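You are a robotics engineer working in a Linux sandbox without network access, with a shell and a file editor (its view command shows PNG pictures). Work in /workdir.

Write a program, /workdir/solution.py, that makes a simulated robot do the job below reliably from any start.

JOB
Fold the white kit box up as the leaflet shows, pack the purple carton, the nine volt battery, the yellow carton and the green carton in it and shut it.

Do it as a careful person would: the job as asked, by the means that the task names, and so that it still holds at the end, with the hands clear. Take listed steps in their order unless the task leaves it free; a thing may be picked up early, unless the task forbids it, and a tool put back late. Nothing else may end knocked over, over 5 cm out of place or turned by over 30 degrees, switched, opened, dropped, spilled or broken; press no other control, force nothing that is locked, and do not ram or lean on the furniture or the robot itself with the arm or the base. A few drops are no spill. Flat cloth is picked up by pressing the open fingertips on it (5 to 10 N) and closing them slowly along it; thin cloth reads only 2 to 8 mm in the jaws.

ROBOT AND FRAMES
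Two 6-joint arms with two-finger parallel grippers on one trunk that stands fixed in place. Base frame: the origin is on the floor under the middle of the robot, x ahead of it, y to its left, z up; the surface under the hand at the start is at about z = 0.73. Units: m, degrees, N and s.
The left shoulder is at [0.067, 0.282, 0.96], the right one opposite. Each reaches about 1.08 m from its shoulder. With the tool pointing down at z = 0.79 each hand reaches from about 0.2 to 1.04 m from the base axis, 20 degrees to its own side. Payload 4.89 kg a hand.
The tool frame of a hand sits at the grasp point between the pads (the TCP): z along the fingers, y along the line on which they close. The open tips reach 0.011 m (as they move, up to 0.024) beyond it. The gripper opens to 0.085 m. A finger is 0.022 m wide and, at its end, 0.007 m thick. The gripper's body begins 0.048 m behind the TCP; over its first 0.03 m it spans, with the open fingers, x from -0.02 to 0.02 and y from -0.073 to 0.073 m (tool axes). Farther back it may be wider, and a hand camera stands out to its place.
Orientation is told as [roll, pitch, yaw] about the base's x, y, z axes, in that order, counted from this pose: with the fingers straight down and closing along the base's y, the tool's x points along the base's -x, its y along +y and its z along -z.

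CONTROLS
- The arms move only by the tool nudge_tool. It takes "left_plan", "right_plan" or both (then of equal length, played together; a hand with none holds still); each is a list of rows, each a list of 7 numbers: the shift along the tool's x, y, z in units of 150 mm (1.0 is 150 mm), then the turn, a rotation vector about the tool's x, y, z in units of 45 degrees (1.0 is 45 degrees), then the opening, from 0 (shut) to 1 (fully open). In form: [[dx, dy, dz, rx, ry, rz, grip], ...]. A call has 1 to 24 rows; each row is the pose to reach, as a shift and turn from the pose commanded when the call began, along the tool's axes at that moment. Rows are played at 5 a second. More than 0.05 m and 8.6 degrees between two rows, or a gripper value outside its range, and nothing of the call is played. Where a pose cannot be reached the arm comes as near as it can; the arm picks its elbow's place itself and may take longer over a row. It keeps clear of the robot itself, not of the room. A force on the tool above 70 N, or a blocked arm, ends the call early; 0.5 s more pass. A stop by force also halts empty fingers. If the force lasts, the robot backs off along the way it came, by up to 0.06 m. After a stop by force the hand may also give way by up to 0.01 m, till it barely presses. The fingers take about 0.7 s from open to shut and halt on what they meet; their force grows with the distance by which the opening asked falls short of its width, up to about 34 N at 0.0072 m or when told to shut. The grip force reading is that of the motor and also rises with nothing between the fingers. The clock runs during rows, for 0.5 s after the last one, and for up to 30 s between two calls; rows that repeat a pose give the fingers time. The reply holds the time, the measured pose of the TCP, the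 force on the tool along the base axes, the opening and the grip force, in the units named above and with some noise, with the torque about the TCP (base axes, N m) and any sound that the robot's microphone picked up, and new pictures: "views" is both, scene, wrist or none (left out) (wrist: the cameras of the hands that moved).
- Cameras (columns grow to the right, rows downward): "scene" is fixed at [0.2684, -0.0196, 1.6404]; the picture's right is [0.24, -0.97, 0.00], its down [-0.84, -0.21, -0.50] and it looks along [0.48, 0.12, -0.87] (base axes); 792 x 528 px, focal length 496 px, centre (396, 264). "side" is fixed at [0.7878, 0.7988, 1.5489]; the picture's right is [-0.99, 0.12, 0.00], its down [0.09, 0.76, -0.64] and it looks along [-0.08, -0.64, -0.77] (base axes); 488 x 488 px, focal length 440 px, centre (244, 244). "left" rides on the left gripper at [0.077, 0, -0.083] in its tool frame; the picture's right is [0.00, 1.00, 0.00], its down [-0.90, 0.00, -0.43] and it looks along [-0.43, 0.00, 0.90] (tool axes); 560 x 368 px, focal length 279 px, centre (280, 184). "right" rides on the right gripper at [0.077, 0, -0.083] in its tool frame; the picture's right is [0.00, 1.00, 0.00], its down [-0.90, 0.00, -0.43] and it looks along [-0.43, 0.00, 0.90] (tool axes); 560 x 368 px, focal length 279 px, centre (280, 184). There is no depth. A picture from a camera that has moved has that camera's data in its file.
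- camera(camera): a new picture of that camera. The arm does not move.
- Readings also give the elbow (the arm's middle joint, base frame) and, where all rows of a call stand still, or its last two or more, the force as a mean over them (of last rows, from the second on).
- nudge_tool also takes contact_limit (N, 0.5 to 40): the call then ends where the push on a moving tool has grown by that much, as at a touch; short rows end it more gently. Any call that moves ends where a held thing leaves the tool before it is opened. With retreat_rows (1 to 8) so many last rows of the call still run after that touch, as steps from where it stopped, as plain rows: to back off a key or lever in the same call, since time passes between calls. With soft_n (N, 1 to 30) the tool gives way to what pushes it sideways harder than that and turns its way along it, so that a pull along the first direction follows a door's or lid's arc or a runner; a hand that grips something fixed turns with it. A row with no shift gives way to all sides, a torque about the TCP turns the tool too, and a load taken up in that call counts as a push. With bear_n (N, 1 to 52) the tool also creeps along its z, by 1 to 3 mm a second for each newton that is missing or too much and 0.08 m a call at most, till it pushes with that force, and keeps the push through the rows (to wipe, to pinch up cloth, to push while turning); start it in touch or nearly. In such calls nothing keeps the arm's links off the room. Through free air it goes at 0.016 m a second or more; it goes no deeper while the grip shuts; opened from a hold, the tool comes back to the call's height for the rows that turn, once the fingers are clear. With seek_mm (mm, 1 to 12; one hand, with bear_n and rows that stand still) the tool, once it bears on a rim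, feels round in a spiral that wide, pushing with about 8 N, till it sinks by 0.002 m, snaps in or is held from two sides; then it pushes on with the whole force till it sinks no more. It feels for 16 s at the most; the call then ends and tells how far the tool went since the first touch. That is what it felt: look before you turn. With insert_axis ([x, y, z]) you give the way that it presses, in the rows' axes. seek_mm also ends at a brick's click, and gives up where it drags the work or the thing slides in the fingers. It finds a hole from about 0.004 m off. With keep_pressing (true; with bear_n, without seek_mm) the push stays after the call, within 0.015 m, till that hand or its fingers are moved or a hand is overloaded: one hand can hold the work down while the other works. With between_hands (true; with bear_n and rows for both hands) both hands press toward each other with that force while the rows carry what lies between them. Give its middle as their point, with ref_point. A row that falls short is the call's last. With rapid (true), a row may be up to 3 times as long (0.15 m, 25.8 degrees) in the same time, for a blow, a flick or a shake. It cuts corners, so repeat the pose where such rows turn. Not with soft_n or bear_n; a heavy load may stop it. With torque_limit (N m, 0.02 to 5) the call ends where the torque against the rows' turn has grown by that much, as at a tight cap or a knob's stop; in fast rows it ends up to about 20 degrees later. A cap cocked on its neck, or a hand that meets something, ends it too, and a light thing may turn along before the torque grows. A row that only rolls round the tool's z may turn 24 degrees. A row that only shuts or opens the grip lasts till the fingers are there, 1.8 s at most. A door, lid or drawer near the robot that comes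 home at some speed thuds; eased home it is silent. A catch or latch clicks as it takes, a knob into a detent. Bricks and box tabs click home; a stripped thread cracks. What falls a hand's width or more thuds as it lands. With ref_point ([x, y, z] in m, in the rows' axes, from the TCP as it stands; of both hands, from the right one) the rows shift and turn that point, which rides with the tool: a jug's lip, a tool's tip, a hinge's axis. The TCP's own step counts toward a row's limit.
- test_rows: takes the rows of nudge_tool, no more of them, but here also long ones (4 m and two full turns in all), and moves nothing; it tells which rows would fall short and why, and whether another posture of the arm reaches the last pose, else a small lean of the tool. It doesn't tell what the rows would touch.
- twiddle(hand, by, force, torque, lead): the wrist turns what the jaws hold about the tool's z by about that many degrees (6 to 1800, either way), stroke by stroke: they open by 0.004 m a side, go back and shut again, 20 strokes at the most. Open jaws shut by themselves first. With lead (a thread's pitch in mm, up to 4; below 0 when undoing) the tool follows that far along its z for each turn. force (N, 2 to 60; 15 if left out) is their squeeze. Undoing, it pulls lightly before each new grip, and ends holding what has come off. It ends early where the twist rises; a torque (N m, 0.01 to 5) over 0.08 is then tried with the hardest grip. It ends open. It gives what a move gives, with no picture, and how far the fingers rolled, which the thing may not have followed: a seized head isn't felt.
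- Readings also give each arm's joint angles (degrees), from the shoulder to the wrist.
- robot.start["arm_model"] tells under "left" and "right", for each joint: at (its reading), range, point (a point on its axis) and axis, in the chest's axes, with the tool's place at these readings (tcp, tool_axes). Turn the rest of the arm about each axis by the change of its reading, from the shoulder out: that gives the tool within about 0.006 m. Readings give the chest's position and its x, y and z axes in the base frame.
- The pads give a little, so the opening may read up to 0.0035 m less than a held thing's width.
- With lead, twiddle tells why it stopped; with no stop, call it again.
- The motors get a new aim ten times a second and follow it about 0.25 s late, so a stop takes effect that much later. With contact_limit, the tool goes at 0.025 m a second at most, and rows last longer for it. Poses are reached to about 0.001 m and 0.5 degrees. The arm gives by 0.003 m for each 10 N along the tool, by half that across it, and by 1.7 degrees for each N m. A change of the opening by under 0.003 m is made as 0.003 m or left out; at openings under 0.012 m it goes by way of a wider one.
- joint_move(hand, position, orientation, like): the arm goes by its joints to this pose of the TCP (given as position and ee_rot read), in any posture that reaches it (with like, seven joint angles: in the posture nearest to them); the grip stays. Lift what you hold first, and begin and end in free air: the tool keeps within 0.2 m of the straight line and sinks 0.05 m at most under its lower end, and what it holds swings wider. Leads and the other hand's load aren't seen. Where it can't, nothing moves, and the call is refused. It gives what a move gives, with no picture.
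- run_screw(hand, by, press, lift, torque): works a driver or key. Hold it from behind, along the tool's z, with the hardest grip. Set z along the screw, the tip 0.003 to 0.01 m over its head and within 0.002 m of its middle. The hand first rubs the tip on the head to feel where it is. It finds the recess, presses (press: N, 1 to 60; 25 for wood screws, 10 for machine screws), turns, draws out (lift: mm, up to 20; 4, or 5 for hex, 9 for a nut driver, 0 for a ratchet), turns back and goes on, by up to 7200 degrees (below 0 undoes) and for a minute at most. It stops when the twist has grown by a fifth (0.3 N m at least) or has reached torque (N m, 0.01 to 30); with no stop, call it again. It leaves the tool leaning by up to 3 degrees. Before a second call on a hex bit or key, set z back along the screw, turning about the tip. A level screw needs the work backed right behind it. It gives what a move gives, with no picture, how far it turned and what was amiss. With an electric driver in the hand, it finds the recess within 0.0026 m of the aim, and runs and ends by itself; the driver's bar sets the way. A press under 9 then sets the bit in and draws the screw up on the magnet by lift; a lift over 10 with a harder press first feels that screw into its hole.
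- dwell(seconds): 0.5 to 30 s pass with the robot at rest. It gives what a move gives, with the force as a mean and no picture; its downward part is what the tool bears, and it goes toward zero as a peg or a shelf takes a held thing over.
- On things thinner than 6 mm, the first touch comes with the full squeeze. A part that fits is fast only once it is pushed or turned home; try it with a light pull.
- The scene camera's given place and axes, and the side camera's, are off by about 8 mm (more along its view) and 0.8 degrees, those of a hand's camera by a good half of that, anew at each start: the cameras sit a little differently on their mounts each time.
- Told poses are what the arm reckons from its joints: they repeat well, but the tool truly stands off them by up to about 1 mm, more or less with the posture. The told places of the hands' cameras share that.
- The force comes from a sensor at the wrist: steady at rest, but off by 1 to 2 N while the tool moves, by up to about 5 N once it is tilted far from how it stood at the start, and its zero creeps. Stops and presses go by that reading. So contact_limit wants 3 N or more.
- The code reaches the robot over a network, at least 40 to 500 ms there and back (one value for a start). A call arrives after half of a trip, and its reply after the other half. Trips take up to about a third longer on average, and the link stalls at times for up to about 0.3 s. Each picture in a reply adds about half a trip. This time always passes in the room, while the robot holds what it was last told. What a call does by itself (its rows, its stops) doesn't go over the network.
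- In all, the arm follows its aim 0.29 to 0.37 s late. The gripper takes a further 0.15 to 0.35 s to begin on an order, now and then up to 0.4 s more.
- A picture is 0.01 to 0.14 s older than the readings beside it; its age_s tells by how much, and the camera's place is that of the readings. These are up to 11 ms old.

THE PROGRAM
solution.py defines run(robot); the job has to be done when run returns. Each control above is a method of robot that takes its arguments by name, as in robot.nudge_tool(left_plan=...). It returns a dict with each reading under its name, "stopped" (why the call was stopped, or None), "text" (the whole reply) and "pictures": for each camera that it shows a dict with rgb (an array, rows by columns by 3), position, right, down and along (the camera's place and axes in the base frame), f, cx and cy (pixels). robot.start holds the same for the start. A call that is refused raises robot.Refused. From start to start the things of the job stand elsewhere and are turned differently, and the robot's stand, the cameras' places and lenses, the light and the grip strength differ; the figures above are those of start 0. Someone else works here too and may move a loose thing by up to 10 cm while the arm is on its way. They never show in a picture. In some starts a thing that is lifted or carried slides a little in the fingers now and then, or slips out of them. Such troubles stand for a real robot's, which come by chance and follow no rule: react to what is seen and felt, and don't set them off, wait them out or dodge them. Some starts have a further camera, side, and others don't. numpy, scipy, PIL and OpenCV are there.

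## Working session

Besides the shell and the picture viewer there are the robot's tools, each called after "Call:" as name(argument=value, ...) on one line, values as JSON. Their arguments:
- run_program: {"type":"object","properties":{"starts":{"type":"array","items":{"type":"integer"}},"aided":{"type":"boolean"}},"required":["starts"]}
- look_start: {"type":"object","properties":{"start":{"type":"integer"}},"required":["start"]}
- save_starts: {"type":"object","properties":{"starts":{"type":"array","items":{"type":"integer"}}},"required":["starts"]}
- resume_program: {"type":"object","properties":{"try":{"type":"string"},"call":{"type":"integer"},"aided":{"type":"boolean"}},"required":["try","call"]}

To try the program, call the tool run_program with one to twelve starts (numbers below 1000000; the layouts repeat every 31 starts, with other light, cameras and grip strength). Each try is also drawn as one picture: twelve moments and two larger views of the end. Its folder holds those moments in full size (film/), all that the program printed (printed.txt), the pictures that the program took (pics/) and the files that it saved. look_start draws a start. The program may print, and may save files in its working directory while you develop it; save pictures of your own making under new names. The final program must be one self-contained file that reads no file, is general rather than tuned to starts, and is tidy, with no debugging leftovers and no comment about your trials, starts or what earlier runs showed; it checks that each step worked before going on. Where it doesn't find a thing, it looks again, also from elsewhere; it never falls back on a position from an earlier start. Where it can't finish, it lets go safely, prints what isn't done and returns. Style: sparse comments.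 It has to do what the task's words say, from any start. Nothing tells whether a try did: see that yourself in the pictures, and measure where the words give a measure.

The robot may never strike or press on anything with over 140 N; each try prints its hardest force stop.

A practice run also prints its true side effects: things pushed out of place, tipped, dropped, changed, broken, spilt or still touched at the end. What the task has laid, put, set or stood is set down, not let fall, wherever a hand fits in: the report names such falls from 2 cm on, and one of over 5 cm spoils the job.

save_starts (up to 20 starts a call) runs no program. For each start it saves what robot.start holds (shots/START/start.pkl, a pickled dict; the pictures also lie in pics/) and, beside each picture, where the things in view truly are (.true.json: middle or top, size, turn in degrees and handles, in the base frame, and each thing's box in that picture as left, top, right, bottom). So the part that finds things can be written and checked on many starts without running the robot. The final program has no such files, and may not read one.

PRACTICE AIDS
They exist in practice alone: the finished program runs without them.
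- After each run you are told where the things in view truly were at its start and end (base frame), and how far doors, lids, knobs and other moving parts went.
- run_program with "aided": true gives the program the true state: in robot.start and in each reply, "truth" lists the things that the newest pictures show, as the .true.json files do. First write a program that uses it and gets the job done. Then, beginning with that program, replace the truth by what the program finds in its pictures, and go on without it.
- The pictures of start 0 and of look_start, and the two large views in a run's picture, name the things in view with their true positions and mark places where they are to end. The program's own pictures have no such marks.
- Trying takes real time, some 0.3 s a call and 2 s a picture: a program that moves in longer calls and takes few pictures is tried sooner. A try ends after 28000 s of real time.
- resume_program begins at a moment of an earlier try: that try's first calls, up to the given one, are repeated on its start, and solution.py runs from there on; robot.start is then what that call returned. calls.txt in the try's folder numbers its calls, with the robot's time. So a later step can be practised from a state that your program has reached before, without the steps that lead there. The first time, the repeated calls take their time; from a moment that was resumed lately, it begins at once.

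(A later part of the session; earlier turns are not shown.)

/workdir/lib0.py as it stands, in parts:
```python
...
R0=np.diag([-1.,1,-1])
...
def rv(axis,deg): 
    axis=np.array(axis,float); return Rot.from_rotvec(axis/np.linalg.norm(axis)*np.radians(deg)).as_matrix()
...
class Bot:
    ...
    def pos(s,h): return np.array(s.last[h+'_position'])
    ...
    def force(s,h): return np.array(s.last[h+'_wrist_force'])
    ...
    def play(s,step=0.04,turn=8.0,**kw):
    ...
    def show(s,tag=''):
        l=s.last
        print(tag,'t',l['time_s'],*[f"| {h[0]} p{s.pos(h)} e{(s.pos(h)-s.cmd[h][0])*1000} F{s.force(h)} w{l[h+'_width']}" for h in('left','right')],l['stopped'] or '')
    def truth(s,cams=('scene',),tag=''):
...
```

Call:
run_program(starts=[14], aided=true)

```text
start 14: the program ran to its end; ended at 89 s after 43 calls; force stops 0; side effects: kit box is still touched; picture: runs/004_start14/film.png
truly, at the start (base frame, m): white kit box middle [0.783, -0.067, 0.731], turned 0.0 degrees; purple carton middle [0.755, 0.301, 0.738], turned 124.0 degrees; white kit box inside top [0.783, -0.065, 0.733], turned 0.0 degrees; nine volt battery middle [0.935, 0.329, 0.739], turned -139.0 degrees; yellow carton middle [0.729, -0.305, 0.74], turned 39.0 degrees; green carton middle [0.946, -0.368, 0.739], turned 58.0 degrees; white kit box left lid wing middle [0.683, 0.143, 0.731], turned to 0.0 degrees (shut 90.0, open 0.0); white kit box lid flap middle [0.784, 0.235, 0.731], turned to 0.0 degrees (shut 90.0, open 0.0); white kit box lid middle [0.783, 0.139, 0.731], turned to 0.0 degrees (shut 90.0, open 0.0); white kit box left back ear middle [0.673, 0.039, 0.731], turned to 0.0 degrees (shut 90.0, open 0.0); white kit box inner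 wall middle [0.783, -0.227, 0.731], turned to 0.0 degrees (shut 90.0, open 0.0); white kit box wall top middle [0.783, -0.2, 0.731], turned to -0.0 degrees (shut 90.0, open 0.0); white kit box back wall middle [0.783, 0.039, 0.731], turned to -0.0 degrees (shut 90.0, open 0.0); white kit box left front ear middle [0.672, -0.174, 0.731], turned to -0.0 degrees (shut 90.0, open 0.0); white kit box front wall middle [0.783, -0.173, 0.731], turned to -0.0 degrees (shut 90.0, open 0.0); white kit box right lid wing middle [0.884, 0.142, 0.731], turned to 0.0 degrees (shut 90.0, open 0.0)
truly, at the end (base frame, m): white kit box middle [0.785, -0.066, 0.731], turned 0.0 degrees; purple carton middle [0.755, 0.301, 0.738], turned 124.0 degrees; white kit box inside top [0.785, -0.065, 0.733], turned 0.0 degrees; nine volt battery middle [0.935, 0.329, 0.739], turned -139.0 degrees; yellow carton middle [0.729, -0.305, 0.74], turned 39.0 degrees; green carton middle [0.946, -0.368, 0.739], turned 58.0 degrees; white kit box right side middle [0.895, -0.067, 0.731], turned to 0.0 degrees (shut 90.0, open 0.0); white kit box right front ear middle [0.895, -0.174, 0.732], turned to 0.0 degrees (shut 90.0, open 0.0); white kit box front wall middle [0.784, -0.172, 0.732], turned to 0.0 degrees (shut 90.0, open 0.0); white kit box wall top middle [0.784, -0.2, 0.732], turned to -0.0 degrees (shut 90.0, open 0.0); white kit box left side middle [0.674, -0.066, 0.732], turned to 0.3 degrees (shut 90.0, open 0.0); white kit box inner wall middle [0.784, -0.227, 0.732], turned to -0.0 degrees (shut 90.0, open 0.0); white kit box left back ear middle [0.675, 0.039, 0.732], turned to 0.0 degrees (shut 90.0, open 0.0); white kit box right back ear middle [0.896, 0.038, 0.732], turned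 to 0.0 degrees (shut 90.0, open 0.0); white kit box back wall middle [0.785, 0.039, 0.731], turned to 0.0 degrees (shut 90.0, open 0.0); white kit box left front ear middle [0.674, -0.173, 0.732], turned to -0.0 degrees (shut 90.0, open 0.0)
truly, parts that move: white kit box left lid wing turns from 90 (shut) to 0 (open) degrees: 0 at the start, 0 to 0 on the way, 0 at the end; white kit box lid flap turns from 90 (shut) to 0 (open) degrees: 0 at the start, 0 to 0 on the way, 0 at the end; white kit box lid turns from 90 (shut) to 0 (open) degrees: 0 at the start, 0 to 0 on the way, 0 at the end; white kit box left back ear turns from 90 (shut) to 0 (open) degrees: 0 at the start, 0 to 0 on the way, 0 at the end; white kit box inner wall turns from 90 (shut) to 0 (open) degrees: 0 at the start, 0 to 0 on the way, -0 at the end; white kit box wall top turns from 90 (shut) to 0 (open) degrees: -0 at the start, -0 to -0 on the way, -0 at the end; white kit box back wall turns from 90 (shut) to 0 (open) degrees: -0 at the start, -0 to -0 on the way, 0 at the end; white kit box left front ear turns from 90 (shut) to 0 (open) degrees: -0 at the start, -0 to -0 on the way, -0 at the end
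 e[ 0.8  0.2 -0.1] F[-4.  -1.7 19.8] w0.0 stopped in row 12 (left hand): the force on the tool changed by as much as was asked; the commanded pose now lies on the row's line, as far along as the tool got
L 0.047599999999999976
10 t 13.3 | l p[ 0.6387 -0.0374  0.7614] e[-0.2551 -0.4    -0.1258] F[ 0.2 -0.1 -0.6] w0.0 | r p[ 0.844  -0.1072  0.7566] e[ 0.8  0.2 -0.1] F[-3.9 -1.7 20.1] w0.0 
20 t 15.0 | l p[ 0.6413 -0.0372  0.7684] e[ 0.4726 -0.2     0.0619] F[ 0.   0.1 -0.6] w0.0 | r p[ 0.844  -0.1072  0.7566] e[ 0.8  0.2 -0.1] F[-4.4 -1.5 20.2] w0.0 
 BOX [0.784, -0.067, 0.731] 0.0 0 {}
30 t 16.7 | l p[ 0.6442 -0.0375  0.7751] e[ 0.1398 -0.5     0.37  ] F[ 0.1 -0.3 -0.1] w0.0 | r p[ 0.8441 -0.1072  0.7566] e[ 0.9  0.2 -0.1] F[-4.1 -1.4 20.1] w0.0 
40 t 18.2 | l p[ 0.6491 -0.0367  0.7807] e[0.5449 0.3    0.1928] F[ 0.1  0.2 -0.5] w0.0 | r p[ 0.8441 -0.1072  0.7566] e[ 0.9  0.2 -0.1] F[-4.2 -1.6 19.7] w0.0 
50 t 19.8 | l p[ 0.6542 -0.0371  0.7856] e[ 0.0244 -0.1     0.1058] F[-0.1 -0.2 -0.1] w0.0 | r p[ 0.8441 -0.1072  0.7566] e[ 0.9  0.2 -0.1] F[-3.8 -1.  19.6] w0.0 
60 t 21.3 | l p[ 0.6608 -0.0375  0.7901] e[ 0.049  -0.5     0.5606] F[ 0.2 -0.3 -0.3] w0.0 | r p[ 0.8441 -0.1072  0.7566] e[ 0.9  0.2 -0.1] F[-3.7 -1.5 19.8] w0.0 
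 BOX [0.784, -0.067, 0.731] 0.0 0 {}
after 60 BOX [0.784, -0.067, 0.731] 0.0 0 {}
after 60 +5s BOX [0.784, -0.067, 0.731] 0.0 0 {}
push t 34.6 | l p[ 0.6711 -0.0374  0.7889] e[ 0.1 -0.4  0.2] F[-0.2  0.2 -0.4] w0.0 | r p[ 0.8443 -0.1071  0.7566] e[ 1.1  0.3 -0.1] F[-3.1 -1.1 19.8] w0.0 
 BOX [0.784, -0.067, 0.731] 0.0 0 {}
rel BOX [0.784, -0.067, 0.731] 0.0 0 {}
rel +5s BOX [0.784, -0.066, 0.731] 0.0 0 {}
push t 48.4 | l p[ 0.6841 -0.0373  0.7887] e[ 0.1 -0.3  0. ] F[-0.3 -0.2 -0.7] w0.0 | r p[ 0.8444 -0.1071  0.7566] e[ 1.2  0.3 -0.1] F[-2.5 -1.1 19.4] w0.0 
 BOX [0.784, -0.066, 0.731] 0.0 0 {}
rel BOX [0.785, -0.066, 0.731] 0.0 0 {}
rel +5s BOX [0.785, -0.066, 0.731] 0.0 0 {}
push t 64.5 | l p[ 0.7038 -0.0367  0.7833] e[ 0.8  0.3 -0.4] F[ 0.1  0.2 -0.5] w0.0 | r p[ 0.8445 -0.1071  0.7567] e[1.3 0.3 0. ] F[-1.9 -0.7 19.4] w0.0 
 BOX [0.785, -0.066, 0.731] 0.0 0 {}
rel BOX [0.785, -0.066, 0.731] 0.0 0 {}
rel +5s BOX [0.785, -0.066, 0.731] 0.0 0 {}
push t 80.2 | l p[ 0.7137 -0.0369  0.7783] e[ 0.7  0.1 -0.4] F[-0.2  0.5  0.2] w0.0 | r p[ 0.8446 -0.1071  0.7567] e[1.4 0.3 0. ] F[-1.2 -1.  19.2] w0.0 
 BOX [0.785, -0.066, 0.731] 0.0 0 {}
rel BOX [0.785, -0.066, 0.731] 0.0 0 {}
rel +5s BOX [0.785, -0.066, 0.731] 0.0 0 {}
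126.1231758594513
```

```bash
cd /workdir; ls runs/004_start14/pics | head -20; head -c 700 runs/004_start14/printed.txt; python3 -c "
from PIL import Image
import glob
f=sorted(glob.glob('runs/004_start14/pics/*left.png'))
im=Image.new('RGB',(1120,368))
im.paste(Image.open(f[1]),(0,0)); im.paste(Image.open(f[2]),(560,0)); im.save('/tmp/a.png')"
```

```text
000_left.json
000_left.png
000_right.json
000_right.png
000_scene.json
000_scene.png
000_side.json
000_side.png
010_left.json
010_left.png
016_left.json
016_left.png
019_left.json
019_left.png
022_left.json
022_left.png
025_left.json
025_left.png
027_left.json
027_left.png
over t 8.9 | l p[ 0.6309 -0.0373  0.7552] e[-0.1 -0.3  0.7] F[-0.2  0.1 -0.1] w0.0 | r p[ 0.8432 -0.1074  0.7563] e[ 0.   0.  -0.4] F[-7.  -2.4 21.3] w0.0 
touch t 11.8 | l p[ 0.638  -0.0365  0.7546] e[0. 0. 0.] F[ 0.   0.1 -0.1] w0.0 | r p[ 0.844  -0.1072  0.7566] e[ 0.8  0.2 -0.1] F[-4.  -1.7 19.8] w0.0 stopped in row 12 (left hand): the force on the tool changed by as much as was asked; the commanded pose now lies on the row's line, as far along as the tool got
L 0.047599999999999976
10 t 13.3 | l p[ 0.6387 -0.0374  0.7614] e[-0.2551 -0.4    -0.1258] F[ 0.2 -0.1 -0.6] w0.0 | r p[ 0.844  -0.1072  0.7566] e[ 0.8  0.2 -0.1] F[-3.9 -1.7 20.1] w0.0 
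20 t 15.0 | l p[ 0.6413 -0.0372  0.7684] e[ 
```

View /tmp/a.png

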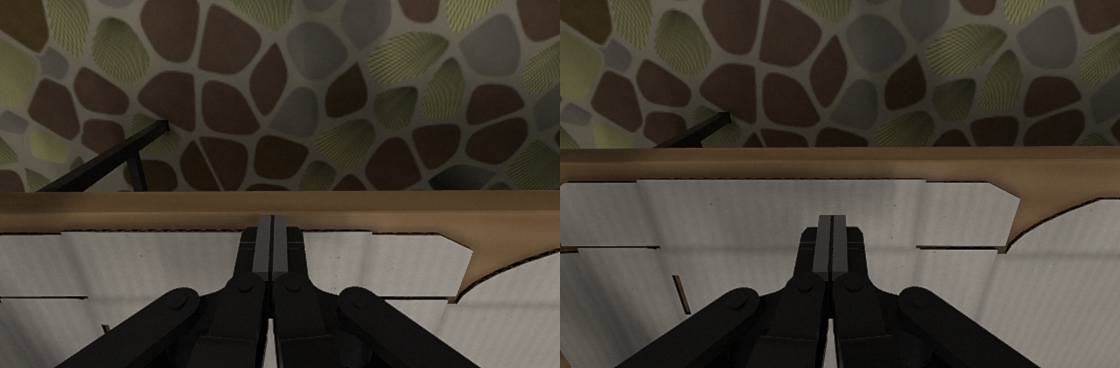

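```bash
cd /workdir; cat > solution.py <<'E'
import sys; sys.path.insert(0,'/workdir')
from lib0 import *
def run(robot):
    b=Bot(robot); t0=time.time()
    c=np.array([0.783,-0.067,0.73]); TIP=0.0237
    Rl=R0
    b.play(right=[(c+[0.06,-0.04,0.15],rv(Z,90)@R0,0.),(c+[0.06,-0.04,0.032],None,0.)],left=[(c+[-0.16,0.15,0.2],Rl,0.)])
    b.play(right=[(c+[0.06,-0.04,0.015],None,None)],contact_limit=5,step=0.002)
    b.play(right=[(None,None,None)]*3,bear_n=20,keep_pressing=True)
    y=0.03
    b.play(left=[(c+[-0.152,y,0.1],Rl,0.),(c+[-0.152,y,TIP+0.0004],Rl,0.)]); b.show('over')
    for k in range(12):
        b.play(left=[(c+[-0.147+0.0007*k,y,TIP+0.0004],None,None)]*3); b.show('in')
        if b.force('left')[0]<-7: break
    L=c[0]-0.0864-(b.cmd['left'][0][0]+0.011); print('L',L)
    def at(th,dz=0.0004):
        t=np.radians(th)
        return c+[-0.0864-(L)*np.cos(t)-0.0015*np.sin(t)-0.011,y,TIP+dz+L*np.sin(t)*0.9]
    for th in (2,4,7,10,20,30,40,50,60):
        b.play(left=[(at(th),None,None),(None,None,None),(None,None,None)],step=0.003); b.show(str(th))
        if th in(10,60): T=b.truth(('left',))
    if T['white kit box left side']['now']<10: return
    def release(tag):
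        p=b.cmd['left'][0].copy()
        b.play(left=[(np.array([c[0]-0.15,p[1],p[2]]),None,None),(np.array([c[0]-0.15,p[1],0.82]),None,None)],step=0.02)
        b.truth(('left',),tag)
        robot.dwell(seconds=5); b.truth(('left',),tag+' +5s')
    release('after 60')
    print(time.time()-t0)
E
```

```text
(no output)
```

Call:
run_program(starts=[14], aided=true)

```text
start 14: the program ran to its end; ended at 35 s after 24 calls; force stops 0; side effects: kit box is still touched; picture: runs/005_start14/film.png
truly, at the start (base frame, m): white kit box middle [0.783, -0.067, 0.731], turned 0.0 degrees; purple carton middle [0.755, 0.301, 0.738], turned 124.0 degrees; white kit box inside top [0.783, -0.065, 0.733], turned 0.0 degrees; nine volt battery middle [0.935, 0.329, 0.739], turned -139.0 degrees; yellow carton middle [0.729, -0.305, 0.74], turned 39.0 degrees; green carton middle [0.946, -0.368, 0.739], turned 58.0 degrees; white kit box left lid wing middle [0.683, 0.143, 0.731], turned to 0.0 degrees (shut 90.0, open 0.0); white kit box lid flap middle [0.784, 0.235, 0.731], turned to 0.0 degrees (shut 90.0, open 0.0); white kit box lid middle [0.783, 0.139, 0.731], turned to 0.0 degrees (shut 90.0, open 0.0); white kit box left back ear middle [0.673, 0.039, 0.731], turned to 0.0 degrees (shut 90.0, open 0.0); white kit box inner wall middle [0.783, -0.227, 0.731], turned to 0.0 degrees (shut 90.0, open 0.0); white kit box wall top middle [0.783, -0.2, 0.731], turned to -0.0 degrees (shut 90.0, open 0.0); white kit box back wall middle [0.783, 0.039, 0.731], turned to -0.0 degrees (shut 90.0, open 0.0); white kit box left front ear middle [0.672, -0.174, 0.731], turned to -0.0 degrees (shut 90.0, open 0.0); white kit box front wall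 middle [0.783, -0.173, 0.731], turned to -0.0 degrees (shut 90.0, open 0.0); white kit box right lid wing middle [0.884, 0.142, 0.731], turned to 0.0 degrees (shut 90.0, open 0.0)
truly, at the end (base frame, m): white kit box middle [0.785, -0.066, 0.731], turned -1.0 degrees; purple carton middle [0.755, 0.301, 0.738], turned 124.0 degrees; white kit box inside top [0.785, -0.065, 0.733], turned -1.0 degrees; nine volt battery middle [0.935, 0.329, 0.739], turned -139.0 degrees; yellow carton middle [0.729, -0.305, 0.74], turned 39.0 degrees; green carton middle [0.946, -0.368, 0.739], turned 58.0 degrees; white kit box left side middle [0.675, -0.065, 0.731], turned to -0.0 degrees (shut 90.0, open 0.0); white kit box right side middle [0.896, -0.067, 0.732], turned to 0.0 degrees (shut 90.0, open 0.0); white kit box right front ear middle [0.895, -0.175, 0.732], turned to 0.0 degrees (shut 90.0, open 0.0); white kit box front wall middle [0.784, -0.172, 0.732], turned to 0.0 degrees (shut 90.0, open 0.0); white kit box left back ear middle [0.676, 0.04, 0.732], turned to 0.0 degrees (shut 90.0, open 0.0); white kit box wall top middle [0.784, -0.199, 0.732], turned to -0.0 degrees (shut 90.0, open 0.0); white kit box inner wall middle [0.784, -0.226, 0.732], turned to -0.0 degrees (shut 90.0, open 0.0); white kit box left front ear middle [0.674, -0.173, 0.732], turned to 0.0 degrees (shut 90.0, open 0.0); white kit box back wall middle [0.786, 0.039, 0.731], turned to 0.0 degrees (shut 90.0, open 0.0); white kit box right back ear middle [0.897, 0.038, 0.732], turned to 0.0 degrees (shut 90.0, open 0.0)
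truly, parts that move: white kit box left lid wing turns from 90 (shut) to 0 (open) degrees: 0 at the start, 0 to 0 on the way, 0 at the end; white kit box lid flap turns from 90 (shut) to 0 (open) degrees: 0 at the start, 0 to 0 on the way, 0 at the end; white kit box lid turns from 90 (shut) to 0 (open) degrees: 0 at the start, 0 to 0 on the way, 0 at the end; white kit box left back ear turns from 90 (shut) to 0 (open) degrees: 0 at the start, 0 to 0 on the way, 0 at the end; white kit box inner wall turns from 90 (shut) to 0 (open) degrees: 0 at the start, 0 to 0 on the way, -0 at the end; white kit box wall top turns from 90 (shut) to 0 (open) degrees: -0 at the start, -0 to -0 on the way, -0 at the end; white kit box back wall turns from 90 (shut) to 0 (open) degrees: -0 at the start, -0 to -0 on the way, 0 at the end; white kit box left front ear turns from 90 (shut) to 0 (open) degrees: -0 at the start, -0 to -0 on the way, 0 at the end
 14.3 | l p[ 0.6378 -0.0367  0.7547] e[-0.3  0.3  0.6] F[0. 0. 0.] w0.0 | r p[ 0.8434 -0.1073  0.7563] e[ 0.2  0.1 -0.4] F[-6.1 -2.1 20.5] w0.0 
in t 15.6 | l p[ 0.6381 -0.0366  0.7545] e[-0.7  0.4  0.4] F[-2.6 -0.1  1. ] w0.0 | r p[ 0.8435 -0.1073  0.7563] e[ 0.3  0.1 -0.4] F[-6.  -1.9 20.4] w0.0 
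in t 17.0 | l p[ 0.6386 -0.0361  0.7547] e[-0.9  0.9  0.6] F[-4.2  0.9  0.3] w0.0 | r p[ 0.8438 -0.1074  0.7566] e[ 0.6  0.  -0.1] F[-4.3 -1.9 19.9] w0.0 
in t 18.3 | l p[ 0.6387 -0.0361  0.7547] e[-1.5  0.9  0.6] F[-4.4  1.  -0.1] w0.0 | r p[ 0.8439 -0.1073  0.7566] e[ 0.7  0.1 -0.1] F[-4.4 -1.7 19.8] w0.0 
in t 19.6 | l p[ 0.6389 -0.0361  0.7547] e[-2.   0.9  0.6] F[-6.   1.2  2.4] w0.0 | r p[ 0.844  -0.1073  0.7566] e[ 0.8  0.1 -0.1] F[-4.1 -1.6 19.5] w0.0 
in t 21.0 | l p[ 0.6394 -0.0367  0.7545] e[-2.2  0.3  0.4] F[-7.4  1.8  2.7] w0.0 | r p[ 0.8444 -0.1072  0.7565] e[ 1.2  0.2 -0.2] F[-2.  -1.8 19.4] w0.0 
L 0.04399999999999993
2 t 22.3 | l p[ 0.6396 -0.0365  0.7549] e[-1.9745  0.5    -0.582 ] F[-5.   0.8 -1.1] w0.0 | r p[ 0.8445 -0.1072  0.7565] e[ 1.3  0.2 -0.2] F[-2.  -1.3 19.7] w0.0 
4 t 23.6 | l p[ 0.6394 -0.0361  0.7561] e[-2.2025  0.9    -0.7624] F[-4.7  1.1 -1.2] w0.0 | r p[ 0.8446 -0.1072  0.7565] e[ 1.4  0.2 -0.2] F[-2.  -1.2 19.5] w0.0 
7 t 25.0 | l p[ 0.6398 -0.0359  0.7583] e[-1.9452  1.1    -0.626 ] F[-4.1  0.8 -2. ] w0.0 | r p[ 0.8447 -0.1071  0.7565] e[ 1.5  0.3 -0.2] F[-1.6 -1.4 19.5] w0.0 
10 t 26.3 | l p[ 0.6404 -0.036   0.7599] e[-1.608   1.     -1.0765] F[-6.4  2.1 -2.5] w0.0 | r p[ 0.8448 -0.1071  0.7565] e[ 1.6  0.3 -0.2] F[-1.1 -1.2 19.6] w0.0 
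 BOX [0.785, -0.067, 0.732] 0.0 0 {'left side': 6.6}
20 t 28.2 | l p[ 0.6437 -0.0368  0.7684] e[-0.0405  0.2     0.756 ] F[-0.4 -0.1 -0.4] w0.0 | r p[ 0.8448 -0.1073  0.7565] e[ 1.6  0.1 -0.2] F[-0.8 -1.  19.5] w0.0 
30 t 29.9 | l p[ 0.647  -0.0367  0.7744] e[0.2551 0.3    0.5   ] F[-0.1  0.2 -0.6] w0.0 | r p[ 0.8448 -0.1073  0.7565] e[ 1.6  0.1 -0.2] F[-0.6 -0.9 19.2] w0.0 
40 t 31.7 | l p[ 0.6508 -0.037   0.7799] e[-0.1299  0.      0.3456] F[-0.1 -0.2 -0.7] w0.0 | r p[ 0.8448 -0.1073  0.7565] e[ 1.6  0.1 -0.2] F[-1.  -1.  19.5] w0.0 
50 t 33.5 | l p[ 0.6561 -0.0363  0.7851] e[-0.0683  0.7     0.6646] F[-0.3  0.1 -0.2] w0.0 | r p[ 0.8448 -0.1073  0.7565] e[ 1.6  0.1 -0.2] F[-0.9 -0.9 19.4] w0.0 
60 t 35.3 | l p[ 0.663  -0.0367  0.7893] e[0.699  0.3    0.9054] F[-0.2  0.5 -0.3] w0.0 | r p[ 0.8448 -0.1073  0.7565] e[ 1.6  0.1 -0.2] F[-0.8 -1.1 19.2] w0.0 
 BOX [0.785, -0.066, 0.731] -1.0 0 {}
```

```bash
cd /workdir; cat runs/005*/printed.txt | head -16 | cut -c1-170
```

```text
over t 8.9 | l p[ 0.6311 -0.0367  0.7547] e[0.1 0.3 0.6] F[-0.4  0.1  0. ] w0.0 | r p[ 0.8432 -0.1074  0.7563] e[ 0.   0.  -0.4] F[-7.1 -2.6 21.5] w0.0 
in t 10.2 | l p[ 0.6356 -0.0365  0.7546] e[-0.4  0.5  0.5] F[ 0.1 -0.2 -0.2] w0.0 | r p[ 0.8433 -0.1074  0.7563] e[ 0.1  0.  -0.4] F[-6.8 -2.2 20.6] w0.0 
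in t 11.6 | l p[ 0.6367 -0.037   0.7544] e[0.  0.  0.3] F[-0.3  0.  -0.2] w0.0 | r p[ 0.8433 -0.1073  0.7563] e[ 0.1  0.1 -0.4] F[-6.6 -2.1 20.8] w0.0 
in t 12.9 | l p[ 0.6378 -0.0367  0.7547] e[0.4 0.3 0.6] F[-0.2 -0.1 -0.1] w0.0 | r p[ 0.8433 -0.1073  0.7563] e[ 0.1  0.1 -0.4] F[-6.6 -1.7 20.3] w0.0 
in t 14.3 | l p[ 0.6378 -0.0367  0.7547] e[-0.3  0.3  0.6] F[0. 0. 0.] w0.0 | r p[ 0.8434 -0.1073  0.7563] e[ 0.2  0.1 -0.4] F[-6.1 -2.1 20.5] w0.0 
in t 15.6 | l p[ 0.6381 -0.0366  0.7545] e[-0.7  0.4  0.4] F[-2.6 -0.1  1. ] w0.0 | r p[ 0.8435 -0.1073  0.7563] e[ 0.3  0.1 -0.4] F[-6.  -1.9 20.4] w0.0 
in t 17.0 | l p[ 0.6386 -0.0361  0.7547] e[-0.9  0.9  0.6] F[-4.2  0.9  0.3] w0.0 | r p[ 0.8438 -0.1074  0.7566] e[ 0.6  0.  -0.1] F[-4.3 -1.9 19.9] w0.0 
in t 18.3 | l p[ 0.6387 -0.0361  0.7547] e[-1.5  0.9  0.6] F[-4.4  1.  -0.1] w0.0 | r p[ 0.8439 -0.1073  0.7566] e[ 0.7  0.1 -0.1] F[-4.4 -1.7 19.8] w0.0 
in t 19.6 | l p[ 0.6389 -0.0361  0.7547] e[-2.   0.9  0.6] F[-6.   1.2  2.4] w0.0 | r p[ 0.844  -0.1073  0.7566] e[ 0.8  0.1 -0.1] F[-4.1 -1.6 19.5] w0.0 
in t 21.0 | l p[ 0.6394 -0.0367  0.7545] e[-2.2  0.3  0.4] F[-7.4  1.8  2.7] w0.0 | r p[ 0.8444 -0.1072  0.7565] e[ 1.2  0.2 -0.2] F[-2.  -1.8 19.4] w0.0 
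L 0.04399999999999993
2 t 22.3 | l p[ 0.6396 -0.0365  0.7549] e[-1.9745  0.5    -0.582 ] F[-5.   0.8 -1.1] w0.0 | r p[ 0.8445 -0.1072  0.7565] e[ 1.3  0.2 -0.2] F[-2.  -1.3 19.7] w0.0 
4 t 23.6 | l p[ 0.6394 -0.0361  0.7561] e[-2.2025  0.9    -0.7624] F[-4.7  1.1 -1.2] w0.0 | r p[ 0.8446 -0.1072  0.7565] e[ 1.4  0.2 -0.2] F[-2.  -1.2 19.5] w0.0 
7 t 25.0 | l p[ 0.6398 -0.0359  0.7583] e[-1.9452  1.1    -0.626 ] F[-4.1  0.8 -2. ] w0.0 | r p[ 0.8447 -0.1071  0.7565] e[ 1.5  0.3 -0.2] F[-1.6 -1.4 19.5] w0.0 
10 t 26.3 | l p[ 0.6404 -0.036   0.7599] e[-1.608   1.     -1.0765] F[-6.4  2.1 -2.5] w0.0 | r p[ 0.8448 -0.1071  0.7565] e[ 1.6  0.3 -0.2] F[-1.1 -1.2 19.6] w0.0 
 BOX [0.785, -0.067, 0.732] 0.0 0 {'left side': 6.6}
```

```bash
cd /workdir; cat > solution.py <<'E'
import sys; sys.path.insert(0,'/workdir')
from lib0 import *
def run(robot):
    b=Bot(robot); t0=time.time()
    c=np.array([0.783,-0.067,0.73]); TIP=0.0237
    Rl=rv(Y,-60)@R0
    b.play(right=[(c+[0.03,0.05,0.15],rv(Z,90)@R0,0.),(c+[0.03,0.05,0.032],None,0.)],left=[(c+[-0.26,0.15,0.2],Rl,0.)])
    b.play(right=[(c+[0.03,0.05,0.015],None,None)],contact_limit=5,step=0.002)
    b.play(right=[(b.cmd['right'][0]+[-0.045,0,0],None,None)],bear_n=8,step=0.005); b.show('drag')
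    b.play(right=[(None,None,None)]*3,bear_n=25,keep_pressing=True)
    T=b.truth(); c=np.array(T['white kit box']['centre']); c[2]=0.73
    y=0.0
    off=Rl@np.array([-0.011,0,TIP])
    H=c+[-0.0864,y,0.0015]
    def at(th,r=0.04):
        t=np.radians(th)
        return H+r*np.array([-np.cos(t),0,np.sin(t)])-0.0015*np.array([np.sin(t),0,np.cos(t)])-off
    b.play(left=[(at(-15)+[-0.04,0,0.1],Rl,0.),(at(-15)+[-0.04,0,0],Rl,0.),(at(-15),Rl,0.)]); b.show('over')
    F0=b.force('left')
    cur=-15
    def go(th):
        nonlocal cur
        b.play(left=[(at(a),None,None) for a in np.linspace(cur,th,int(abs(th-cur)/5)+2)[1:]]+[(None,None,None)]*3); cur=th
        F=np.array(b.last['left_mean force'])-F0
        M=np.cross(b.pos('left')+off-H,F)[1]
        T={t['name']:t for t in robot.camera(camera='left')['truth']}
        print(th,'F',F,'M %.3f'%M,T.get('white kit box left side',{}).get('now'))
    for th in (-8,-4,0,5,10,20,30,45,60,30,0,-15,45,75,90,70,50,30,0): go(th)
    robot.dwell(seconds=10); go(1)
    for th in (90,110,90,70,40,10): go(th)
    robot.dwell(seconds=10); go(11)
    print(time.time()-t0)
E
```

```text
(no output)
```

Call:
run_program(starts=[14], aided=true)

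```text
start 14: the program ran to its end; ended at 102 s after 62 calls; force stops 0; side effects: kit box is still touched; picture: runs/006_start14/film.png
truly, at the start (base frame, m): white kit box middle [0.783, -0.067, 0.731], turned 0.0 degrees; purple carton middle [0.755, 0.301, 0.738], turned 124.0 degrees; white kit box inside top [0.783, -0.065, 0.733], turned 0.0 degrees; nine volt battery middle [0.935, 0.329, 0.739], turned -139.0 degrees; yellow carton middle [0.729, -0.305, 0.74], turned 39.0 degrees; green carton middle [0.946, -0.368, 0.739], turned 58.0 degrees; white kit box left lid wing middle [0.683, 0.143, 0.731], turned to 0.0 degrees (shut 90.0, open 0.0); white kit box lid flap middle [0.784, 0.235, 0.731], turned to 0.0 degrees (shut 90.0, open 0.0); white kit box lid middle [0.783, 0.139, 0.731], turned to 0.0 degrees (shut 90.0, open 0.0); white kit box left back ear middle [0.673, 0.039, 0.731], turned to 0.0 degrees (shut 90.0, open 0.0); white kit box inner wall middle [0.783, -0.227, 0.731], turned to 0.0 degrees (shut 90.0, open 0.0); white kit box wall top middle [0.783, -0.2, 0.731], turned to -0.0 degrees (shut 90.0, open 0.0); white kit box back wall middle [0.783, 0.039, 0.731], turned to -0.0 degrees (shut 90.0, open 0.0); white kit box left front ear middle [0.672, -0.174, 0.731], turned to -0.0 degrees (shut 90.0, open 0.0); white kit box front wall middle [0.783, -0.173, 0.731], turned to -0.0 degrees (shut 90.0, open 0.0); white kit box right lid wing middle [0.884, 0.142, 0.731], turned to 0.0 degrees (shut 90.0, open 0.0)
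truly, at the end (base frame, m): white kit box middle [0.747, -0.065, 0.731], turned -1.0 degrees; purple carton middle [0.755, 0.301, 0.738], turned 124.0 degrees; white kit box inside top [0.747, -0.064, 0.733], turned -1.0 degrees; nine volt battery middle [0.935, 0.329, 0.739], turned -139.0 degrees; yellow carton middle [0.729, -0.305, 0.74], turned 39.0 degrees; green carton middle [0.946, -0.368, 0.739], turned 58.0 degrees; white kit box left side middle [0.647, -0.064, 0.752], turned to 56.6 degrees (shut 90.0, open 0.0); white kit box back wall middle [0.748, 0.04, 0.731], turned to 0.0 degrees (shut 90.0, open 0.0); white kit box right side middle [0.858, -0.067, 0.732], turned to 0.0 degrees (shut 90.0, open 0.0); white kit box right back ear middle [0.859, 0.039, 0.732], turned to 0.0 degrees (shut 90.0, open 0.0); white kit box left front ear middle [0.646, -0.172, 0.752], turned to 0.0 degrees (shut 90.0, open 0.0); white kit box left back ear middle [0.648, 0.041, 0.752], turned to 0.0 degrees (shut 90.0, open 0.0); white kit box front wall middle [0.746, -0.171, 0.732], turned to -0.0 degrees (shut 90.0, open 0.0); white kit box lid middle [0.749, 0.141, 0.731], turned to -0.0 degrees (shut 90.0, open 0.0); white kit box right lid wing middle [0.85, 0.143, 0.732], turned to 0.0 degrees (shut 90.0, open 0.0); white kit box right front ear middle [0.856, -0.174, 0.732], turned to -0.0 degrees (shut 90.0, open 0.0)
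truly, parts that move: white kit box left lid wing turns from 90 (shut) to 0 (open) degrees: 0 at the start, 0 to 0 on the way, 0 at the end; white kit box lid flap turns from 90 (shut) to 0 (open) degrees: 0 at the start, 0 to 0 on the way, 0 at the end; white kit box lid turns from 90 (shut) to 0 (open) degrees: 0 at the start, 0 to 0 on the way, -0 at the end; white kit box left back ear turns from 90 (shut) to 0 (open) degrees: 0 at the start, 0 to 0 on the way, 0 at the end; white kit box inner wall turns from 90 (shut) to 0 (open) degrees: 0 at the start, 0 to 0 on the way, 0 at the end; white kit box wall top turns from 90 (shut) to 0 (open) degrees: -0 at the start, -0 to -0 on the way, -0 at the end; white kit box back wall turns from 90 (shut) to 0 (open) degrees: -0 at the start, -0 to -0 on the way, 0 at the end; white kit box left front ear turns from 90 (shut) to 0 (open) degrees: -0 at the start, -0 to -0 on the way, 0 at the end
drag t 8.3 | l p[0.5233 0.0826 0.9301] e[ 0.3 -0.4  0.1] F[1.5 1.1 1.8] w0.0 | r p[ 0.7697 -0.0171  0.7567] e[ 1.4  0.3 -0.3] F[ 4.4 -0.8  9.3] w0.0 
 BOX [0.746, -0.066, 0.731] -1.0 0 {}
over t 12.6 | l p[ 0.5958 -0.0663  0.722 ] e[ 0.4736 -0.3    -0.0221] F[1.  1.2 1.6] w0.0 | r p[ 0.7698 -0.017   0.7565] e[ 1.5  0.4 -0.5] F[-1.8 -3.  24.9] w0.0 
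-8 F [ 0.45 -0.08 -0.15] M -0.009 0.0
-4 F [ 0.27 -0.15 -0.24] M -0.011 1.8
0 F [ 0.29 -0.09 -2.02] M -0.081 5.0
5 F [-0.5   1.21 -2.79] M -0.111 8.4
10 F [-1.18  1.   -3.72] M -0.153 12.0
20 F [-0.35 -1.41 -4.53] M -0.173 20.7
30 F [-1.4   0.22 -4.64] M -0.188 29.3
45 F [-1.46  0.54 -5.75] M -0.209 43.0
60 F [-2.65 -0.73 -4.53] M -0.187 58.3
30 F [ 0.45 -0.28  0.05] M 0.010 29.6
0 F [ 0.48 -0.37  0.28] M 0.010 28.0
-15 F [ 0.39 -0.22  0.15] M 0.001 28.0
45 F [-2.06 -0.33 -1.95] M -0.113 44.5
75 F [-3.52 -1.14 -1.74] M -0.157 72.7
90 F [-3.57 -0.32 -1.08] M -0.147 88.5
70 F [-0.93 -0.57 -1.27] M -0.054 68.9
50 F [ 0.05 -0.14 -0.01] M 0.001 50.3
30 F [ 0.62 -0.1  -0.14] M 0.007 45.0
0 F [ 0.41 -0.32  0.36] M 0.014 45.0
1 F [ 0.4  -0.24  0.39] M 0.015 45.0
90 F [-3.47  0.43 -0.89] M -0.142 88.0
110 F [-3.44 -0.41  0.27] M -0.137 108.8
90 F [-1.3   0.44  0.68] M -0.052 89.4
70 F [-0.51 -0.22  0.01] M -0.019 70.6
40 F [ 0.5  -0.21  0.33] M 0.022 56.6
10 F [ 0.36 -0.2   0.19] M 0.009 56.6
11 F [ 0.34 -0.05  0.2 ] M 0.010 56.6
151.90609860420227
```

```bash
cd /workdir
cat > solution.py <<'E'
import sys; sys.path.insert(0,'/workdir')
from lib0 import *
def aim(cam,look,down):
    a=np.array(look,float); a/=np.linalg.norm(a); d=np.array(down,float); d-=a*(d@a); d/=np.linalg.norm(d); r=np.cross(d,a)
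    C=np.c_[r,d,a]; Ct=np.c_[[0,1,0],[-0.9032,0,-0.4291],[-0.4291,0,0.9032]]
    R=C@Ct.T
    return np.array(cam)-R@np.array([0.077,0,-0.083]),R
def run(robot):
    b=Bot(robot)
    c=np.array([0.783,-0.067,0.73])
    for y in (0.17,0.0,-0.1):
        p,R=aim(c+[0,y,0.26],[0,0,-1],[1,0,0]); b.play(left=[(p,R,1.)]+[(None,None,None)]*2,right=[(np.array([0.6,-0.5,1.05]),R0,1.)]); robot.camera(camera='left')
    p,R=aim([0.9,-0.03,0.96],[1,0,-0.45],[0,0,-1]); R=R; 
    p,R=aim([0.86,-0.03,0.97],[1,0,-0.55],[0,0,1]);b.play(left=[(p+[-0.1,0,0.05],R,1.),(p,R,1.)]+[(None,None,None)]*2); robot.camera(camera='left'); b.show()
    P=np.array([0.62,-0.08,0.95])
    p,R=aim(P+[0,0.17,0.0],[0,-1,0],[0,0,1])
    b.play(left=[(np.array([0.62,0.2,1.05]),R0,1.),(p+[0,0.05,0],R,1.),(p,R,1.)])
    for yaw in (0,90):
        for g in (1.,0.):
            b.play(right=[(P,rv(Z,yaw)@R0,g)]+[(None,None,None)]*5); robot.camera(camera='left'); b.show()
E
```

```text
(no output)
```

Call:
run_program(starts=[14])

```text
start 14: the program ran to its end; ended at 30 s after 18 calls; force stops 0; side effects: none; picture: runs/007_start14/film.png
truly, at the start (base frame, m): white kit box middle [0.783, -0.067, 0.731], turned 0.0 degrees; purple carton middle [0.755, 0.301, 0.738], turned 124.0 degrees; white kit box inside top [0.783, -0.065, 0.733], turned 0.0 degrees; nine volt battery middle [0.935, 0.329, 0.739], turned -139.0 degrees; yellow carton middle [0.729, -0.305, 0.74], turned 39.0 degrees; green carton middle [0.946, -0.368, 0.739], turned 58.0 degrees; white kit box left lid wing middle [0.683, 0.143, 0.731], turned to 0.0 degrees (shut 90.0, open 0.0); white kit box lid flap middle [0.784, 0.235, 0.731], turned to 0.0 degrees (shut 90.0, open 0.0); white kit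 box lid middle [0.783, 0.139, 0.731], turned to 0.0 degrees (shut 90.0, open 0.0); white kit box left back ear middle [0.673, 0.039, 0.731], turned to 0.0 degrees (shut 90.0, open 0.0); white kit box inner wall middle [0.783, -0.227, 0.731], turned to 0.0 degrees (shut 90.0, open 0.0); white kit box wall top middle [0.783, -0.2, 0.731], turned to -0.0 degrees (shut 90.0, open 0.0); white kit box back wall middle [0.783, 0.039, 0.731], turned to -0.0 degrees (shut 90.0, open 0.0); white kit box left front ear middle [0.672, -0.174, 0.731], turned to -0.0 degrees (shut 90.0, open 0.0); white kit box front wall middle [0.783, -0.173, 0.731], turned to -0.0 degrees (shut 90.0, open 0.0); white kit box right lid wing middle [0.884, 0.142, 0.731], turned to 0.0 degrees (shut 90.0, open 0.0)
truly, at the end (base frame, m): white kit box middle [0.783, -0.067, 0.731], turned 0.0 degrees; purple carton middle [0.755, 0.301, 0.738], turned 124.0 degrees; white kit box inside top [0.783, -0.065, 0.733], turned 0.0 degrees; nine volt battery middle [0.935, 0.329, 0.739], turned -139.0 degrees; yellow carton middle [0.729, -0.305, 0.74], turned 39.0 degrees; green carton middle [0.946, -0.368, 0.739], turned 58.0 degrees; white kit box left side middle [0.672, -0.067, 0.731], turned to 0.0 degrees (shut 90.0, open 0.0); white kit box left front ear middle [0.672, -0.174, 0.731], turned to -0.0 degrees (shut 90.0, open 0.0); white kit box left back ear middle [0.673, 0.039, 0.731], turned to 0.0 degrees (shut 90.0, open 0.0); white kit box left lid wing middle [0.683, 0.143, 0.731], turned to 0.0 degrees (shut 90.0, open 0.0); white kit box front wall middle [0.783, -0.173, 0.731], turned to -0.0 degrees (shut 90.0, open 0.0); white kit box wall top middle [0.783, -0.2, 0.731], turned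 to -0.0 degrees (shut 90.0, open 0.0); white kit box back wall middle [0.783, 0.039, 0.731], turned to -0.0 degrees (shut 90.0, open 0.0); white kit box inner wall middle [0.783, -0.227, 0.731], turned to 0.0 degrees (shut 90.0, open 0.0); white kit box lid flap middle [0.784, 0.235, 0.731], turned to 0.0 degrees (shut 90.0, open 0.0); white kit box lid middle [0.783, 0.139, 0.731], turned to 0.0 degrees (shut 90.0, open 0.0)
truly, parts that move: white kit box left lid wing turns from 90 (shut) to 0 (open) degrees: 0 at the start, 0 to 0 on the way, 0 at the end; white kit box lid flap turns from 90 (shut) to 0 (open) degrees: 0 at the start, 0 to 0 on the way, 0 at the end; white kit box lid turns from 90 (shut) to 0 (open) degrees: 0 at the start, 0 to 0 on the way, 0 at the end; white kit box left back ear turns from 90 (shut) to 0 (open) degrees: 0 at the start, 0 to 0 on the way, 0 at the end; white kit box inner wall turns from 90 (shut) to 0 (open) degrees: 0 at the start, 0 to 0 on the way, 0 at the end; white kit box wall top turns from 90 (shut) to 0 (open) degrees: -0 at the start, -0 to -0 on the way, -0 at the end; white kit box back wall turns from 90 (shut) to 0 (open) degrees: -0 at the start, -0 to -0 on the way, -0 at the end; white kit box left front ear turns from 90 (shut) to 0 (open) degrees: -0 at the start, -0 to -0 on the way, -0 at the end
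 t 8.1 | l p[0.951  0.2278 0.9586] e[-19.9889 257.8     10.9193] F[0.5 0.3 0.7] w0.0853 | r p[ 0.6003 -0.5     1.0496] e[ 0.3  0.  -0.4] F[ 0.4 -0.5 -0.4] w0.0853 
 t 19.1 | l p[0.5987 0.2387 0.9798] e[-21.3    256.7063  -4.1311] F[3.9 0.2 4.2] w0.0853 | r p[ 0.6202 -0.0801  0.9494] e[ 0.2 -0.1 -0.6] F[ 0.2 -0.4  0. ] w0.0853 
 t 21.9 | l p[0.5987 0.2385 0.9797] e[-21.3    256.5063  -4.2311] F[3.9 0.6 4.3] w0.0853 | r p[ 0.6202 -0.0801  0.9494] e[ 0.2 -0.1 -0.6] F[ 0.  -0.5 -0.2] w0.0 
 t 26.2 | l p[0.5987 0.2385 0.9797] e[-21.3    256.5063  -4.2311] F[3.8 0.3 4.3] w0.0853 | r p[ 0.6201 -0.0802  0.9493] e[ 0.1 -0.2 -0.7] F[ 0.3 -0.2  0.1] w0.0853 
 t 29.3 | l p[0.5987 0.2385 0.9797] e[-21.3    256.5063  -4.2311] F[4.1 0.5 4.3] w0.0853 | r p[ 0.6201 -0.0802  0.9493] e[ 0.1 -0.2 -0.7] F[ 0.2 -0.5  0.1] w0.0
```

```bash
cd /workdir; cat > mont.py <<'E'
import sys,glob
from PIL import Image, ImageDraw
def mont(files,out='/tmp/a.png',cols=3,w=560):
    ims=[Image.open(f).convert('RGB') for f in files]
    h=max(int(i.height*w/i.width) for i in ims)
    M=Image.new('RGB',(w*min(cols,len(ims)),h*((len(ims)+cols-1)//cols)))
    for k,(i,f) in enumerate(zip(ims,files)):
        i=i.resize((w,int(i.height*w/i.width)),Image.LANCZOS); ImageDraw.Draw(i).text((3,3),f.split('/')[-1],fill=(255,255,0)); M.paste(i,((k%cols)*w,(k//cols)*h))
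    M.save(out)
if __name__=='__main__':
    mont(sys.argv[3:],cols=int(sys.argv[1]),w=int(sys.argv[2]))
E
python3 mont.py 3 560 $(ls runs/007*/pics/*left.png | tail -8); cat $(ls runs/007*/pics/*left.json | tail -8)
```

```text
{"position": [0.7665, 0.1106, 0.9936], "right": [-0.0038, 1.0, 0.0003], "down": [0.9994, 0.0037, 0.0352], "along": [0.0352, 0.0004, -0.9994], "f": 279.0, "cx": 280.0, "cy": 184.0, "age_s": 0.049}{"position": [0.7643, 0.1001, 0.9936], "right": [-0.0041, 1.0, -0.0004], "down": [0.9993, 0.004, 0.0369], "along": [0.0369, -0.0002, -0.9993], "f": 279.0, "cx": 280.0, "cy": 184.0, "age_s": 0.024}{"position": [0.7619, 0.0904, 0.9929], "right": [-0.004, 1.0, -0.0053], "down": [0.999, 0.0043, 0.0446], "along": [0.0446, -0.0051, -0.999], "f": 279.0, "cx": 280.0, "cy": 184.0, "age_s": 0.022}{"position": [0.8388, 0.2277, 0.9754], "right": [-0.0019, 1.0, -0.0055], "down": [0.444, 0.0058, 0.896], "along": [0.8961, -0.0007, -0.444], "f": 279.0, "cx": 280.0, "cy": 184.0, "age_s": 0.045}{"position": [0.5992, 0.3467, 0.9446], "right": [0.9991, 0.004, 0.0409], "down": [-0.0409, 0.007, 0.9991], "along": [0.0037, -1.0, 0.0071], "f": 279.0, "cx": 280.0, "cy": 184.0, "age_s": 0.018}{"position": [0.5992, 0.3465, 0.9446], "right": [0.9992, 0.0038, 0.0409], "down": [-0.0409, 0.007, 0.9991], "along": [0.0035, -1.0, 0.0071], "f": 279.0, "cx": 280.0, "cy": 184.0, "age_s": 0.041}{"position": [0.5992, 0.3465, 0.9446], "right": [0.9992, 0.0038, 0.0408], "down": [-0.0408, 0.007, 0.9991], "along": [0.0036, -1.0, 0.0071], "f": 279.0, "cx": 280.0, "cy": 184.0, "age_s": 0.03}{"position": [0.5992, 0.3465, 0.9446], "right": [0.9992, 0.0038, 0.0408], "down": [-0.0409, 0.007, 0.9991], "along": [0.0035, -1.0, 0.0071], "f": 279.0, "cx": 280.0, "cy": 184.0, "age_s": 0.038}
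```

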